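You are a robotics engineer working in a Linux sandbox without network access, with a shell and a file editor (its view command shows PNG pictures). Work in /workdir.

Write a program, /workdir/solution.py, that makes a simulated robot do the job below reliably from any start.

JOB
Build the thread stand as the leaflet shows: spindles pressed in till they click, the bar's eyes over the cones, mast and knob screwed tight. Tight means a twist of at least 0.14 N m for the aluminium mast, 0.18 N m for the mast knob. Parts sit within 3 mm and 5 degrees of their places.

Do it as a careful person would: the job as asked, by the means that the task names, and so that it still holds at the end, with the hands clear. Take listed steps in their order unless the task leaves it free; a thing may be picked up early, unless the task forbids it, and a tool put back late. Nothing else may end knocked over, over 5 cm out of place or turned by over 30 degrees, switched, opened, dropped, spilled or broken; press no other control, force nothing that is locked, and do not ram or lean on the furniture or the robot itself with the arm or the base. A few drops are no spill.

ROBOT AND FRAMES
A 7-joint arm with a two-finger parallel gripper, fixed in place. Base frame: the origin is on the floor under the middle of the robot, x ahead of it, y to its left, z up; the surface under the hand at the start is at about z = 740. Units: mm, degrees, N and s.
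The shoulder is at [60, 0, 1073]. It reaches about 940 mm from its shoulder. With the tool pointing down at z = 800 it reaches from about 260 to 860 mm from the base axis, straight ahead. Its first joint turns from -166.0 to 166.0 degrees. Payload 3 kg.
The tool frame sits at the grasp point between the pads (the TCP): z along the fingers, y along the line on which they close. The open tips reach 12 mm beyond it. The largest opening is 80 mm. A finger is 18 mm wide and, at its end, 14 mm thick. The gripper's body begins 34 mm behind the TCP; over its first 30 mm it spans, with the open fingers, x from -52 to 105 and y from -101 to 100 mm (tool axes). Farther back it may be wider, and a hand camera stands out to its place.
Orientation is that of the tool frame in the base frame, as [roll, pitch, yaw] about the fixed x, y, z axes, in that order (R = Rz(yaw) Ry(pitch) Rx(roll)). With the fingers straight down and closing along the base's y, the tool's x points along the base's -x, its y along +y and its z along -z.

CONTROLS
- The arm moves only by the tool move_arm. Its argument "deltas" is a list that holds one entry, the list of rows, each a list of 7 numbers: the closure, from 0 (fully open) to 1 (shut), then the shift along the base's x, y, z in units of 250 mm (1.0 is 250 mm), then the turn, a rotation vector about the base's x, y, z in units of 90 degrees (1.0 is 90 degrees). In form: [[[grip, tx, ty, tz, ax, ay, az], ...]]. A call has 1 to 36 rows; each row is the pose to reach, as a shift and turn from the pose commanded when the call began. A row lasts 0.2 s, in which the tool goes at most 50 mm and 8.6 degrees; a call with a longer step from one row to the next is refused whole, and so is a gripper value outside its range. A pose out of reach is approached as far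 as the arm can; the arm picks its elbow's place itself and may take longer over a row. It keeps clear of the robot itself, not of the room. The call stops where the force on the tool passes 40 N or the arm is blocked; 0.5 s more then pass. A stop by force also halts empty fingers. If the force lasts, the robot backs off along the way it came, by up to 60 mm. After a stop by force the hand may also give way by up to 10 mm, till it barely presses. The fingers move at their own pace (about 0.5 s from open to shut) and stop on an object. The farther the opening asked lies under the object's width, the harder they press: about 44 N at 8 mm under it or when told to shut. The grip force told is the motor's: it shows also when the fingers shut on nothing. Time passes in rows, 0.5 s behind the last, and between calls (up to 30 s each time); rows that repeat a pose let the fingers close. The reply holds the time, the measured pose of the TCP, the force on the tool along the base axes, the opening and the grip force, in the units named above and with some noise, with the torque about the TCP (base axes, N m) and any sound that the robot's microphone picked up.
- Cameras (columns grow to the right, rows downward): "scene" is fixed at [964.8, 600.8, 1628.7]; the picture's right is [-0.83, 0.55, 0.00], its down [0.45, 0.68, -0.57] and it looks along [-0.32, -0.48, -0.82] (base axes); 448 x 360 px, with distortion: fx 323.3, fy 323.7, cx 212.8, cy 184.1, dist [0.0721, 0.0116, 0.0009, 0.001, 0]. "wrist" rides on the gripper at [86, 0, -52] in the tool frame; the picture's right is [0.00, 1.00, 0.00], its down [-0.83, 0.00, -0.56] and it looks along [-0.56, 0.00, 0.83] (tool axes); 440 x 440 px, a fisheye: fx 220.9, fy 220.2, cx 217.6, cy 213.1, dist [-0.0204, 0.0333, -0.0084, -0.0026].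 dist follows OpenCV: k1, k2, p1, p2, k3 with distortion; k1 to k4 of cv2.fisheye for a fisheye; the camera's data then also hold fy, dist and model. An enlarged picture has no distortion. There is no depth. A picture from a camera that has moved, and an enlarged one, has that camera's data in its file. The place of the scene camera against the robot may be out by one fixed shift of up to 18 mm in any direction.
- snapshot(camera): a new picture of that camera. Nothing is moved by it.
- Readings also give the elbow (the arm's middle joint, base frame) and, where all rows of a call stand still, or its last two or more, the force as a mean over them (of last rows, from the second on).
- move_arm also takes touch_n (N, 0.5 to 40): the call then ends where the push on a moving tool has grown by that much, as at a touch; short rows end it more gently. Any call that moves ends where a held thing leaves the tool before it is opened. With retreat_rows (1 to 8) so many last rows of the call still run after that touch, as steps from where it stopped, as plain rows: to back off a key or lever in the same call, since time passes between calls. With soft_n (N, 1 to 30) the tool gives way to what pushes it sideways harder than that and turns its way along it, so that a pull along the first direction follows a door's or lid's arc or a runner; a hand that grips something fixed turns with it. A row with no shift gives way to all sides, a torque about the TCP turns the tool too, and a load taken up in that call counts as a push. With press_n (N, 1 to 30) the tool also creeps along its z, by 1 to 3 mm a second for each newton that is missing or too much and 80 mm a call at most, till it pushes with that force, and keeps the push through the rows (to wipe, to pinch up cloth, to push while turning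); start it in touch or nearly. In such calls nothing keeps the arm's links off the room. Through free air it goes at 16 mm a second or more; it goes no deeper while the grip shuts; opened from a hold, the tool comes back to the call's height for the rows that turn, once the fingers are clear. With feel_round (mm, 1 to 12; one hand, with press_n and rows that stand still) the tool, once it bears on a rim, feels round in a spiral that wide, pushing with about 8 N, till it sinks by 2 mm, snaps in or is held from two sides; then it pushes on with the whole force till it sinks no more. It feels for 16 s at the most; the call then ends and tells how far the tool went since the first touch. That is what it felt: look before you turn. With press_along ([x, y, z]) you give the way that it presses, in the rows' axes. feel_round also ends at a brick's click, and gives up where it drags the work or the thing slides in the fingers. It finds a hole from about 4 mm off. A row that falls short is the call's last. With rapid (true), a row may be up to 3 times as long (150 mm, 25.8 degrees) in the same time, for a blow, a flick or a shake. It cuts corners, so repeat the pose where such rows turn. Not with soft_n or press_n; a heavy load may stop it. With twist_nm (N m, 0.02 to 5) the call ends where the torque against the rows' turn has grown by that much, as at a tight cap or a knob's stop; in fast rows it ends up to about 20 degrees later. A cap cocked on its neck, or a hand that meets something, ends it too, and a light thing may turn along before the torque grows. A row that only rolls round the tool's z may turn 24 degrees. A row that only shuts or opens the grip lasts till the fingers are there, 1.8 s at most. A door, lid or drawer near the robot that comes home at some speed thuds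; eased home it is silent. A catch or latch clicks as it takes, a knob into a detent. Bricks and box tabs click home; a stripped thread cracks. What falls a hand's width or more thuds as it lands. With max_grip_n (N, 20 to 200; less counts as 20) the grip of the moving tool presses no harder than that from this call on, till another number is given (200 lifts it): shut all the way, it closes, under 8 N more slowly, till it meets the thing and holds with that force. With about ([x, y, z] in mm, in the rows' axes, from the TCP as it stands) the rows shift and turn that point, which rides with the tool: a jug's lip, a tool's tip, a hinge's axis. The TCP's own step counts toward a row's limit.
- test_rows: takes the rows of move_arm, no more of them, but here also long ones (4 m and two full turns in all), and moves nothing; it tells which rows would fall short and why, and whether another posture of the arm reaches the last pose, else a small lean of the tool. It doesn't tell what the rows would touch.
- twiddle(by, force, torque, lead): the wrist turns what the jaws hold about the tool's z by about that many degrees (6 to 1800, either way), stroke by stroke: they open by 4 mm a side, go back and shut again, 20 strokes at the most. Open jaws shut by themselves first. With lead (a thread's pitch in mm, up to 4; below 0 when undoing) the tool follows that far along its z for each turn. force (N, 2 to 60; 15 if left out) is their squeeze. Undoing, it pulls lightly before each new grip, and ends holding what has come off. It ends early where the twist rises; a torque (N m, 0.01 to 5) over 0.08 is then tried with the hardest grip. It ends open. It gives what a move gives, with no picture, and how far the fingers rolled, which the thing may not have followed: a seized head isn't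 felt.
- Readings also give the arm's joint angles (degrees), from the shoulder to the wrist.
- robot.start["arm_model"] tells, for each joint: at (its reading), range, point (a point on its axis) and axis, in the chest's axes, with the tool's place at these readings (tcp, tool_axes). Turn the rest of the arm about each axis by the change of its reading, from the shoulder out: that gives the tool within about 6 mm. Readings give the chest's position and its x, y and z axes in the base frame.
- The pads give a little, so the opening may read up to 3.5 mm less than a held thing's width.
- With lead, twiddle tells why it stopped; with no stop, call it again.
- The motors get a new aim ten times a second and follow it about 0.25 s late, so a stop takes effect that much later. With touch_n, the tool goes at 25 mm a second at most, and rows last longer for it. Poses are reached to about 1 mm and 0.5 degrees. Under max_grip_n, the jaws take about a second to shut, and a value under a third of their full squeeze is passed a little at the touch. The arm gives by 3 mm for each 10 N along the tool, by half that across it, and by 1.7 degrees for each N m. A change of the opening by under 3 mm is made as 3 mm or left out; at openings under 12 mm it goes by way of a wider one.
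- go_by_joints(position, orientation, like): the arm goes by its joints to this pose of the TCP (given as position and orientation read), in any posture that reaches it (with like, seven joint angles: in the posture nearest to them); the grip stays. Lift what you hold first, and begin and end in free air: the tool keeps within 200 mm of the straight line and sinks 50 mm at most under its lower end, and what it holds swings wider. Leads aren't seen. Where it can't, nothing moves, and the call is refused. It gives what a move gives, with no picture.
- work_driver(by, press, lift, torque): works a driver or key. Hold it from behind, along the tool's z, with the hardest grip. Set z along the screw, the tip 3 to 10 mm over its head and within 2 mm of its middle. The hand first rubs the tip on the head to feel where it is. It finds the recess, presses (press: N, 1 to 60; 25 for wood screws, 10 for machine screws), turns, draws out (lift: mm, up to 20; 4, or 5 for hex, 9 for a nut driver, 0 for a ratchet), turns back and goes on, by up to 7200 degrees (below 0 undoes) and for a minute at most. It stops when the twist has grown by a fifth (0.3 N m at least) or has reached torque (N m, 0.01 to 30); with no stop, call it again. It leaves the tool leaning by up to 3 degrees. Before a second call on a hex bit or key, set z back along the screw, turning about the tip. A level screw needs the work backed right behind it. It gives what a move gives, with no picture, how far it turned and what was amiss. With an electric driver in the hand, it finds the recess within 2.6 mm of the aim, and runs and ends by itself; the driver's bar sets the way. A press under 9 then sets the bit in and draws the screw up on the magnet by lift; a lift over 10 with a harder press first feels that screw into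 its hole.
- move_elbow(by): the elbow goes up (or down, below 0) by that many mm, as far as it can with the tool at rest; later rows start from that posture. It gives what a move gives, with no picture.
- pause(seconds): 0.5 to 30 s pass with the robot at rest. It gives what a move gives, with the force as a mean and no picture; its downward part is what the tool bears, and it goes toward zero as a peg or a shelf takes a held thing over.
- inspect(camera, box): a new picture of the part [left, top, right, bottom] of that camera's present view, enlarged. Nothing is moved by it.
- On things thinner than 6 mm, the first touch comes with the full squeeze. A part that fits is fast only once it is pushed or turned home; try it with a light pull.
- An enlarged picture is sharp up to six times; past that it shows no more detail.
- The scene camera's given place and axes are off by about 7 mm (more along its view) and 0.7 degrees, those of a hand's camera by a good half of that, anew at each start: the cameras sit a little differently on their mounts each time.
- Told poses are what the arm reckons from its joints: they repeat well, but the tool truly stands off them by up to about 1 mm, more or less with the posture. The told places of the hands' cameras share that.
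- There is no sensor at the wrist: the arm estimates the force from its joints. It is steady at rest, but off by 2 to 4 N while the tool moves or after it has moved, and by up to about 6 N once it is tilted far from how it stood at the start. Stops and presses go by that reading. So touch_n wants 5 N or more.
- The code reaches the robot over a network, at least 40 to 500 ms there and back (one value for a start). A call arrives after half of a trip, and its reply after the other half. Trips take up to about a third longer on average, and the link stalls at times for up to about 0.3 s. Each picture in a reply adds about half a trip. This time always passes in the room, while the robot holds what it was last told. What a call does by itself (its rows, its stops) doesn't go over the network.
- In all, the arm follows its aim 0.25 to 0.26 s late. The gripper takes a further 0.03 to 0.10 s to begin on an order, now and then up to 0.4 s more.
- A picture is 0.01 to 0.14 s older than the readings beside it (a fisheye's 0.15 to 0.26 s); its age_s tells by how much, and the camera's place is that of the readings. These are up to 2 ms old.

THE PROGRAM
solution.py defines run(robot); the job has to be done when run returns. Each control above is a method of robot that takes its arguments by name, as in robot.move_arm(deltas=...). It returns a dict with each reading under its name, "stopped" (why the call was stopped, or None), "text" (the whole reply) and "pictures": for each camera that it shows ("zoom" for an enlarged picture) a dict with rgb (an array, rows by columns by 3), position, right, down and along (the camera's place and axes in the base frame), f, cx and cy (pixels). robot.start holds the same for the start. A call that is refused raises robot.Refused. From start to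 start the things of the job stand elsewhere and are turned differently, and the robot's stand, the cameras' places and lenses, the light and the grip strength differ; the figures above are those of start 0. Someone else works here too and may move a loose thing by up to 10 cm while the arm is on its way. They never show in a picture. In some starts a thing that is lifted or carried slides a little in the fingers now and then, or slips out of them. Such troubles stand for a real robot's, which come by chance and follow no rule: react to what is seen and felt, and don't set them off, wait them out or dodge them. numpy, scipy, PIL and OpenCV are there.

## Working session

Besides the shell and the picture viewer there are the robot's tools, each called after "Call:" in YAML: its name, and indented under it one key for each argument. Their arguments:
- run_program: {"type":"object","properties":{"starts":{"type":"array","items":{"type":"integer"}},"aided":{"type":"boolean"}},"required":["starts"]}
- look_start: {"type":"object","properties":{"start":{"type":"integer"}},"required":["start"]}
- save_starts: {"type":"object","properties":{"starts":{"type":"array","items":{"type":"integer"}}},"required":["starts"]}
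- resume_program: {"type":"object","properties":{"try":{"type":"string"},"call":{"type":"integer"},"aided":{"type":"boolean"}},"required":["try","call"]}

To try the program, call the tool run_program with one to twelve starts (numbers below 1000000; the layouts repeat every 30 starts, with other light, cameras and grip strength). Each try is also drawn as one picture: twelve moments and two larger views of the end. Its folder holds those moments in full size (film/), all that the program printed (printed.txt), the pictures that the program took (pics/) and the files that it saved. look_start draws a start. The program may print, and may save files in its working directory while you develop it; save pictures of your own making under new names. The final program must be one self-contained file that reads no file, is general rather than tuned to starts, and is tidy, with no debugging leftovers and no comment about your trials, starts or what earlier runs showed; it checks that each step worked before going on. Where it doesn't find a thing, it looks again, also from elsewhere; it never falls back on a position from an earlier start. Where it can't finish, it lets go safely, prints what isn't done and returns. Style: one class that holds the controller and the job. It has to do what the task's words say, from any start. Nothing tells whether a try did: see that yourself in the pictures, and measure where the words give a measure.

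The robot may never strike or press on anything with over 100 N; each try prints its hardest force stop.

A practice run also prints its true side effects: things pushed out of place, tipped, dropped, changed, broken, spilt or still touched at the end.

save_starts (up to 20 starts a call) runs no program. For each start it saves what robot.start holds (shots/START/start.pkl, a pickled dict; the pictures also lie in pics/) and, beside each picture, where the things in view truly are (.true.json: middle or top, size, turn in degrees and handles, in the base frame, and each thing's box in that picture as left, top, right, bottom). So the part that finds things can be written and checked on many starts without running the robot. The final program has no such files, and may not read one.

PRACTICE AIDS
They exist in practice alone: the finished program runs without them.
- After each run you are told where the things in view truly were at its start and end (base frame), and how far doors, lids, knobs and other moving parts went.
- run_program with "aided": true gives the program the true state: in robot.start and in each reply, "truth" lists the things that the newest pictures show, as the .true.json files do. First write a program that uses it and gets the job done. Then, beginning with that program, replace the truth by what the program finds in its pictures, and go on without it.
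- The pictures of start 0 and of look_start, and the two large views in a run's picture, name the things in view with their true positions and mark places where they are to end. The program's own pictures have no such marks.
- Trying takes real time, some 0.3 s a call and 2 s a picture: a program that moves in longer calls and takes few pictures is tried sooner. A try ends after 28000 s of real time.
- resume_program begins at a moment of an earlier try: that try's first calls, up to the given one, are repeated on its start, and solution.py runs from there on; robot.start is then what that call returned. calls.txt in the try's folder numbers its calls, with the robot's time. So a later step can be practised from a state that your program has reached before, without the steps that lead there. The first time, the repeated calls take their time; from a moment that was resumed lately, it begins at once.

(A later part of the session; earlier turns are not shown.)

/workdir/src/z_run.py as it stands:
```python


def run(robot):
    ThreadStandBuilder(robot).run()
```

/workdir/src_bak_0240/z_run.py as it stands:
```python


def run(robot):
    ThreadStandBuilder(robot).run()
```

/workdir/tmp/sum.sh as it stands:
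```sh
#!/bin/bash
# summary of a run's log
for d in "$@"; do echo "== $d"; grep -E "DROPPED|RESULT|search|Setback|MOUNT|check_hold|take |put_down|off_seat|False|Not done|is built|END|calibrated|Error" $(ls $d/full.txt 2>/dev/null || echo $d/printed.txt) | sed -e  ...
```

```bash
cd /workdir; W=175 bash tmp/sum.sh runs/023_start14 | sed -n '/MOUNT bar/,$p' | head -40; sed -n '/MOUNT knob/,/Setback/p' runs/023_start14/full.txt | grep -v inspect | cut -c1-215 | tail -50
```

```text
[575s c60] MOUNT bar
[584s c62] take bar point [ 0. -0. 13.5] tilt 0.0 tool [378.27 684.87 769.14] lean (([ 0., -0., 0.]), (-42.21862659550771))
[607s c64] check_hold bar shift [0. 0. 0.] turn [0. 0. 0.] score 0.51 at [568.77 550.12 983.08] tilt 0.2 yaw -11.5 err [-1.23 0.12 -0.92] true yaw 168.0
[625s c66] off_seat bar ((0.5561219135787623), (0.1329026992470972))
[625s c66] MOUNT knob
[636s c68] take knob point [ 0. -0. 15.] tilt 0.0 tool [181.58 665.08 755.19] lean (([ 0., 0., -0.]), (179.9673775208977))
[659s c71] check_hold knob shift [0. 0. 0.] turn [0. 0. 0.] score 0.24 at [568.97 549.6 987.41] tilt 0.2 yaw 153.7 err [-0.03 -0.4 -0.59] true yaw -106.0
[856s c74] off_seat knob ((0.5952676586315288), (0.00011459665254114654))
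[864s c76] off_seat bar ((0.611784562335938), (14.778723443321098))
Setback: the bar does not sit in its place.
[866s c76] MOUNT knob
[873s c78] take knob point [ 0. -0. 15.] tilt 0.0 tool [567.89 550.32 959.91] lean (([ 0., -0., 0.]), (-31.401147849283575))
[928s c81] off_seat knob ((0.49214644052875933), (0.00011459665254114654))
[938s c83] off_seat bar ((0.7020731380859967), (14.71978707072212))
Setback: the bar does not sit in its place.
[940s c83] MOUNT knob
[947s c85] take knob point [ 0. -0. 15.] tilt 0.0 tool [567.89 550.32 960.26] lean (([ 0., -0., 0.]), (178.59885215071643))
[1005s c88] off_seat knob ((0.5013978915837726), (0.00011459665254114654))
[1009s c88] refine bar False [0.01] at [567.89 550.32 941. ] tilt 0.0 yaw 168.6 err [-2.11 0.32 -0. ] true yaw -177.0
[1009s c88] off_seat bar None
Setback: the bar does not sit in its place.
[1010s c88] MOUNT knob
[1018s c91] take knob point [ 0. -0. 15.] tilt 0.0 tool [567.89 550.32 960.13] lean (([ 0., -0., 0.]), (-31.401147849283575))
[1086s c94] off_seat knob ((0.6646276678886018), (0.00011459665254114654))
[1095s c96] off_seat bar ((0.8843829085988628), (14.472103772944749))
Setback: the bar does not sit in its place.
[1097s c96] MOUNT knob
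[1104s c98] take knob point [ 0. -0. 15.] tilt 0.0 tool [567.89 550.32 959.88] lean (([ 0., -0., 0.]), (-171.40114784928357))
[1146s c101] off_seat knob ((0.6807153249482846), (0.00011459665254114654))
[1154s c102] off_seat bar ((0.8661532696643156), (14.501782796264592))
Setback: the bar does not sit in its place.
[1156s c102] MOUNT knob
[1163s c104] take knob point [ 0. -0. 15.] tilt 0.0 tool [567.89 550.32 959.9 ] lean (([ 0., -0., 0.]), (-171.40114784928357))
[1206s c107] off_seat knob ((0.6390317206262681), (0.00011459665254114654))
[1214s c109] off_seat bar ((0.5710387101657063), (14.4209061354058))
Setback: the bar does not sit in its place.
Not done: knob.
[1227s c109] END 625 MB
  #478 move_arm {'twist_nm': 0.6} p[568.2, 549.8, 959.3] d[ 0.2 -0.1  0. ] F[-1.1, 1.5, -1.9] T[-0.09, -0.08, 0.02] w45.6 g0.1 q[52 43 -8 71  5 66 53]
  #479 move_arm  p[568.2, 549.9, 959.2] d[ 0.1  0.  -0.1] F[-1.09, 1.66, -1.79] T[-0.11, -0.09, 0.02] w28.9 g26.0 q[52 43 -8 71  5 66 53]
  #480 move_arm {'twist_nm': 0.6} p[568.1, 550.0, 959.3] d[0.  0.1 0. ] F[-0.9, 0.5, -0.3] T[-0.21, -0.12, 0.55] w28.9 g26.0 q[53 43 -8 71  6 66 55]
  #481 move_arm {'twist_nm': 0.6} p[568.2, 550.0, 959.3] d[0.1 0.  0. ] F[-0.7, -0.2, -0.2] T[-0.02, -0.28, 0.52] w29.3 g25.9 q[53 43 -8 71  6 66 56]
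  #482 move_arm  p[568.2, 550.0, 959.2] d[ 0.1  0.  -0.1] F[-0.65, 0.11, -0.11] T[-0.05, -0.28, 0.09] w42.9 g0.0 q[53 44 -8 71  6 66 57]
  #483 move_arm  p[568.1, 550.0, 1008.9] d[-0.   0.  -0.4] F[-0.1, 0.2, -0.7] T[-0.02, -0.08, 0.12] w42.9 g0.1 q[53 41 -8 67  5 72 57]
  #484 move_arm  p[530.5, 560.1, 1083.9] d[-0.1 -0.2 -0.1] F[0.2, 0.8, -1.7] T[-0.16, -0.24, 0.08] w42.9 g0.1 q[55 36 -8 65  5 79 63]
[1140s cpu 99] refine knob True [0.84] at [568.24 550.19 953.62] tilt 0.0 yaw 0.3 err [-0.76  0.19  0.62] true yaw -107.0
  #486 move_arm  p[558.2, 512.7, 1084.7] d[-0.  -0.2  0.1] F[-0.2, 1.9, 0.1] T[-0.33, 0.0, -0.03] w42.9 g0.0 q[ 42  31   5  72  -3  77 -27]
[1146s cpu 101] refine knob True [0.84, 0.76] at [568.45 550.17 953.35] tilt 0.0 yaw 0.3 err [-0.55  0.17  0.35] true yaw -107.0
[1146s cpu 101] off_seat knob (np.float64(0.6807153249482846), np.float64(0.00011459665254114654))
  #488 move_arm  p[558.4, 514.6, 1069.5] d[ 0.  -0.2  0.2] F[-1.0, 1.7, -0.2] T[-0.19, -0.17, 0.25] w42.9 g0.1 q[ 42  32   5  74  -3  75 -28]
[1149s cpu 101] refine bar True [0.43] at [569.51 547.88 944.36] tilt 30.1 yaw -175.1 err [-0.49 -2.12  3.36] true yaw -177.0
  #490 move_arm  p[602.0, 530.1, 1072.3] d[ 0.6  0.6 -0.4] F[-1.0, 1.7, -2.1] T[-0.2, -0.25, 0.14] w42.9 g0.1 q[  36   45   16   52  -11   84 -101]
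[1154s cpu 102] refine bar True [0.64, 0.62] at [568.59 550.79 940.81] tilt 0.0 yaw -176.9 err [-1.41  0.79 -0.19] true yaw -177.0
[1154s cpu 102] off_seat bar (np.float64(0.8661532696643156), np.float64(14.501782796264592))
Setback: the bar does not sit in its place.
[1156s cpu 102] MOUNT knob
  #493 move_arm  p[601.6, 530.4, 1084.4] d[-0.3 -0.5  0.1] F[1.5, 0.2, 0.6] T[0.0, 0.03, -0.03] w53.2 g0.0 q[  36   46   16   49  -11   86 -102]
[1158s cpu 103] refine knob True [0.68] at [568.13 550.63 952.17] tilt 0.0 yaw 0.1 err [-0.87  0.63 -0.83] true yaw -107.0
  #495 move_arm  p[549.7, 517.1, 1083.3] d[ 0.9 -0.1  0.1] F[-1.1, 0.5, -0.5] T[-0.03, -0.15, 0.21] w53.2 g0.0 q[ 45  30   2  74  -1  76 -13]
[1163s cpu 104] refine knob True [0.68, 0.76] at [568.56 550.35 952.9 ] tilt 0.0 yaw 0.1 err [-0.44  0.35 -0.1 ] true yaw -107.0
[1163s cpu 104] take knob point [ 0. -0. 15.] tilt 0.0 tool [567.89 550.32 959.9 ] lean (array([ 0., -0.,  0.]), np.float64(-171.40114784928357))
  #497 move_arm  p[548.5, 517.1, 1083.0] d[-0.5 -0.1 -0.2] F[-0.6, 0.54, -0.43] T[-0.03, -0.04, 0.19] w42.9 g0.1 q[ 45  30   2  74  -1  76 -13]
  #498 move_arm  p[567.8, 550.1, 1010.0] d[-0.1 -0.2  0.1] F[-2.1, 0.9, -1.4] T[-0.01, -0.3, 0.18] w42.9 g0.1 q[50 41 -5 67  3 72 37]
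  #499 move_arm  p[567.9, 550.0, 1000.3] d[ 0.  -0.3  0.4] F[-1.9, 1.0, -0.2] T[-0.09, -0.31, 0.19] w42.9 g0.1 q[50 42 -5 68  3 71 37]
  #500 move_arm {'touch_n': 10} p[568.1, 550.3, 959.7] d[ 0.2 -0.  -0.2] F[-0.8, 1.4, -1.5] T[-0.33, -0.15, 0.29] w42.9 g0.1 q[50 43 -4 71  3 66 37]
  #501 move_arm  p[568.2, 550.1, 959.8] d[ 0.3 -0.2 -0.1] F[-1.01, 1.0, -1.75] T[-0.3, -0.17, 0.24] w29.3 g26.6 q[50 43 -4 71  3 66 37]
  #502 twiddle {'by': 1800, 'force': 20, 'torque': 0.25, 'lead': 1.0} p[568.0, 550.0, 959.7] d[0. 0. 0.] F[-0.51, 1.55, 0.24] T[-0.19, 0.05, 0.11] w45.6 g0.1 q[52 43 -6 71  4 66 48] fingers rolled: 2.0 strokes: 2 st
  #503 move_arm {'twist_nm': 0.6} p[567.8, 550.1, 959.7] d[-0.2  0.1  0. ] F[1.1, 0.7, 0.1] T[-0.03, -0.06, 0.14] w45.6 g0.0 q[51 43 -6 71  4 66 46]
  #504 move_arm {'twist_nm': 0.6} p[567.9, 550.1, 959.7] d[-0.1  0.1  0. ] F[1.4, -0.2, -0.1] T[-0.15, -0.06, 0.0] w45.6 g0.0 q[51 43 -6 71  4 66 47]
  #505 move_arm {'twist_nm': 0.6} p[568.0, 550.0, 959.7] d[ 0.1 -0.   0. ] F[0.1, 0.3, -0.2] T[-0.3, -0.25, 0.02] w45.6 g0.1 q[52 43 -6 71  5 66 49]
  #506 move_arm {'twist_nm': 0.6} p[568.0, 549.9, 959.6] d[ 0.  -0.1 -0.1] F[1.2, -0.1, -0.6] T[-0.11, 0.09, -0.12] w45.6 g0.0 q[52 43 -6 71  5 66 51]
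  #507 move_arm {'twist_nm': 0.6} p[568.1, 549.8, 959.7] d[ 0.1 -0.2  0. ] F[-1.2, 1.4, -0.7] T[-0.2, -0.26, -0.02] w45.6 g0.0 q[52 43 -7 71  5 66 53]
  #508 move_arm  p[568.2, 549.9, 959.7] d[ 0.2 -0.   0. ] F[-1.27, 1.52, -0.59] T[-0.21, -0.26, -0.02] w28.9 g25.8 q[52 43 -7 71  5 66 53]
  #509 move_arm {'twist_nm': 0.6} p[568.1, 550.1, 959.7] d[0.1 0.2 0. ] F[0.4, 1.5, -1.0] T[-0.23, -0.06, 0.43] w28.9 g26.2 q[52 43 -7 71  5 66 55]
  #510 move_arm {'twist_nm': 0.6} p[568.0, 550.1, 959.7] d[-0.   0.1  0. ] F[0.7, 1.3, -1.1] T[0.03, -0.17, 0.54] w28.9 g25.9 q[52 43 -7 71  5 66 56]
  #511 move_arm  p[568.0, 550.1, 959.7] d[-0.   0.1  0. ] F[0.51, 0.79, -1.05] T[-0.03, -0.05, 0.19] w42.9 g0.0 q[52 43 -8 71  5 66 57]
  #512 move_arm  p[567.6, 550.4, 1009.5] d[-0.4  0.4 -0.2] F[-1.0, 1.8, -0.4] T[-0.15, -0.08, 0.01] w42.9 g0.0 q[52 41 -7 67  5 72 57]
  #513 move_arm  p[530.7, 559.9, 1083.8] d[ 0.1 -0.4 -0.2] F[0.8, 0.3, -0.4] T[0.09, -0.1, -0.09] w42.9 g0.1 q[55 36 -7 66  4 79 63]
[1200s cpu 105] refine knob True [0.84] at [568.07 550.42 953.57] tilt 0.0 yaw 0.3 err [-0.93  0.42  0.57] true yaw -107.0
  #515 move_arm  p[558.2, 512.8, 1084.9] d[ 0.1 -0.3  0.3] F[-1.6, 1.9, -1.2] T[-0.17, -0.42, 0.15] w42.9 g0.1 q[ 42  31   6  72  -3  77 -27]
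[1206s cpu 107] refine knob True [0.84, 0.74] at [568.52 550.33 952.89] tilt 0.0 yaw -0.2 err [-0.48  0.33 -0.11] true yaw -107.0
[1206s cpu 107] off_seat knob (np.float64(0.6390317206262681), np.float64(0.00011459665254114654))
  #517 move_arm  p[558.2, 515.0, 1068.8] d[-0.2  0.2 -0.5] F[1.5, 2.6, 0.4] T[-0.33, -0.01, 0.12] w42.9 g0.1 q[ 42  32   6  74  -3  75 -27]
[1209s cpu 107] refine bar True [0.64] at [568.29 550.53 940.96] tilt 0.0 yaw -177.0 err [-1.71  0.53 -0.04] true yaw -177.0
  #519 move_arm  p[532.5, 560.1, 1069.1] d[-0.2  0.  -0.2] F[-0.1, -0.2, 0.4] T[-0.01, 0.19, 0.14] w42.9 g0.1 q[55 36 -8 67  5 77 62]
[1214s cpu 109] refine bar True [0.64, 0.6] at [568.4  550.56 940.94] tilt 0.0 yaw -177.0 err [-1.6   0.56 -0.06] true yaw -177.0
[1214s cpu 109] off_seat bar (np.float64(0.5710387101657063), np.float64(14.4209061354058))
Setback: the bar does not sit in its place.
```

```bash
cd /workdir && W=175 bash tmp/sum.sh runs/023_start17 | sed -n '/MOUNT bar/,$p' | head -40; grep -h -E "stops so far|leant|pressed" runs/023_start1[3-7]/full.txt | awk '{ $1=$1 }1' | cut -c1-60 | head -3; for s in 13 14 15 16 17; do echo $s; grep -n -m1 -E "stops so far|leant|hardest" runs/023_start$s/full.txt | cut -c1-420; done
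```

```text
[654s c71] MOUNT bar
[664s c73] take bar point [ 0. -0. 13.5] tilt 12.0 tool [771.78 374.49 769.51] lean (([11.83, -2.04, 0. ]), (-99.78745386582978))
[692s c75] check_hold bar shift [ 0. 0. -0.] turn [ 0. -0. 0.] score 0.39 at [635.43 145.14 982.52] tilt 0.4 yaw -84.0 err [ 0.43 0.14 -0.48] true yaw 96.0
[714s c77] refine bar False [0.63, 0.07] at [636.5 144.11 941.7 ] tilt 0.0 yaw 96.1 err [ 0.5 -0.89 0.7 ] true yaw 96.0
[714s c77] off_seat bar None
Setback: the bar does not sit in its place.
[717s c77] MOUNT bar
[720s c78] refine bar False [0.07] at [636.5 144.11 941.7 ] tilt 0.0 yaw 96.1 err [ 0.5 -0.89 0.7 ] true yaw 96.0
[733s c88] search bar 0.42 (([450.44, 752.2 , 753.36]), ([-0.01, 0.58, 0.81]))
[751s c89] refine bar False [0.08] at [450.44 752.2 753.36] tilt 35.5 yaw 0.5 err [-185.56 607.2 -187.64] true yaw 96.0
[759s c90] refine bar False [0.0] at [771.24 374.3 760. ] tilt 0.0 yaw 80.3 err [ 135.24 229.3 -181. ] true yaw 96.0
[770s c92] take bar point [ 0. -0. 15.] tilt 0.0 tool [636.47 144.23 952.46] lean (([-0., 0., 0.]), (96.11372857598175))
[791s c94] check_hold bar shift [0. 0. 0.] turn [0. 0. 0.] score 0.42 at [636. 144.21 983.46] tilt 0.1 yaw 95.8 err [ 0. -0.79 0.46] true yaw 96.0
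[813s c96] off_seat bar ((0.47875909651156184), (0.21048714375450572))
[813s c96] MOUNT knob
[824s c98] take knob point [ 0. -0. 15.] tilt 0.0 tool [580.53 360.89 755.36] lean (([ 0., 0., -0.]), (144.59540668170823))
[849s c101] check_hold knob shift [0. 0. 0.] turn [0. 0. 0.] score 0.13 at [635.71 144.43 986.49] tilt 0.2 yaw 126.2 err [ 0.71 -0.57 0.49] true yaw -2.0
[1043s c104] off_seat knob ((0.351941355376927), (0.00011459665254114654))
[1053s c106] off_seat bar ((0.5096015040786356), (0.3539920093523108))
The thread stand is built.
[1059s c106] END 607 MB
#65 move_arm {'touch_n': 29} p[451.1, 577.0, 826.4] d[0. 0. 
#66 move_arm p[451.8, 577.7, 826.5] d[0.7 0.7 0.1] F[-1.05, 
#67 move_arm p[451.7, 577.2, 875.4] d[ 0.6 0.2 -1. ] F[-0.7,
13
14
15
118:  #65 move_arm {'touch_n': 29} p[451.1, 577.0, 826.4] d[0. 0. 0.] F[-0.9, -0.9, 4.3] T[0.16, -0.18, -0.01] w11.9 g27.6 q[ 62  44  -8  92   8  44 -28] heard: snap stops so far: 1, the hardest at 59 N stopped in row 18: the force on the tool passed its limit at 59 N (the readings are from after the stop); the commanded pose is now the measured one
16
790:  #561 move_arm {'touch_n': 10} p[650.5, 126.2, 768.3] d[-0.2  0.4  0.1] F[-0.4, -0.4, -0.9] T[0.21, 0.14, -0.01] w45.4 g0.0 q[  -3   39   15  113  -18   30 -132] the forearm leant on something, up to 7 N
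17
```

```bash
cd /workdir && wc -l src/*.py && cat build.sh
```

```text
  289 src/a_head.py
  324 src/b_motion.py
   89 src/c_camera.py
  324 src/d_match.py
  185 src/e_find.py
  156 src/f_plan.py
  286 src/g_handle.py
  101 src/h_job.py
    4 src/z_run.py
 1758 total
#!/bin/bash
# usage: build.sh [experiment tail]
cd /workdir; cat src/[a-y]_*.py > core.py
if [ -n "$1" ]; then cat core.py exp/dev.py "$@" > solution.py; else cat core.py src/z_run.py > solution.py; fi
python3 -m py_compile solution.py
```

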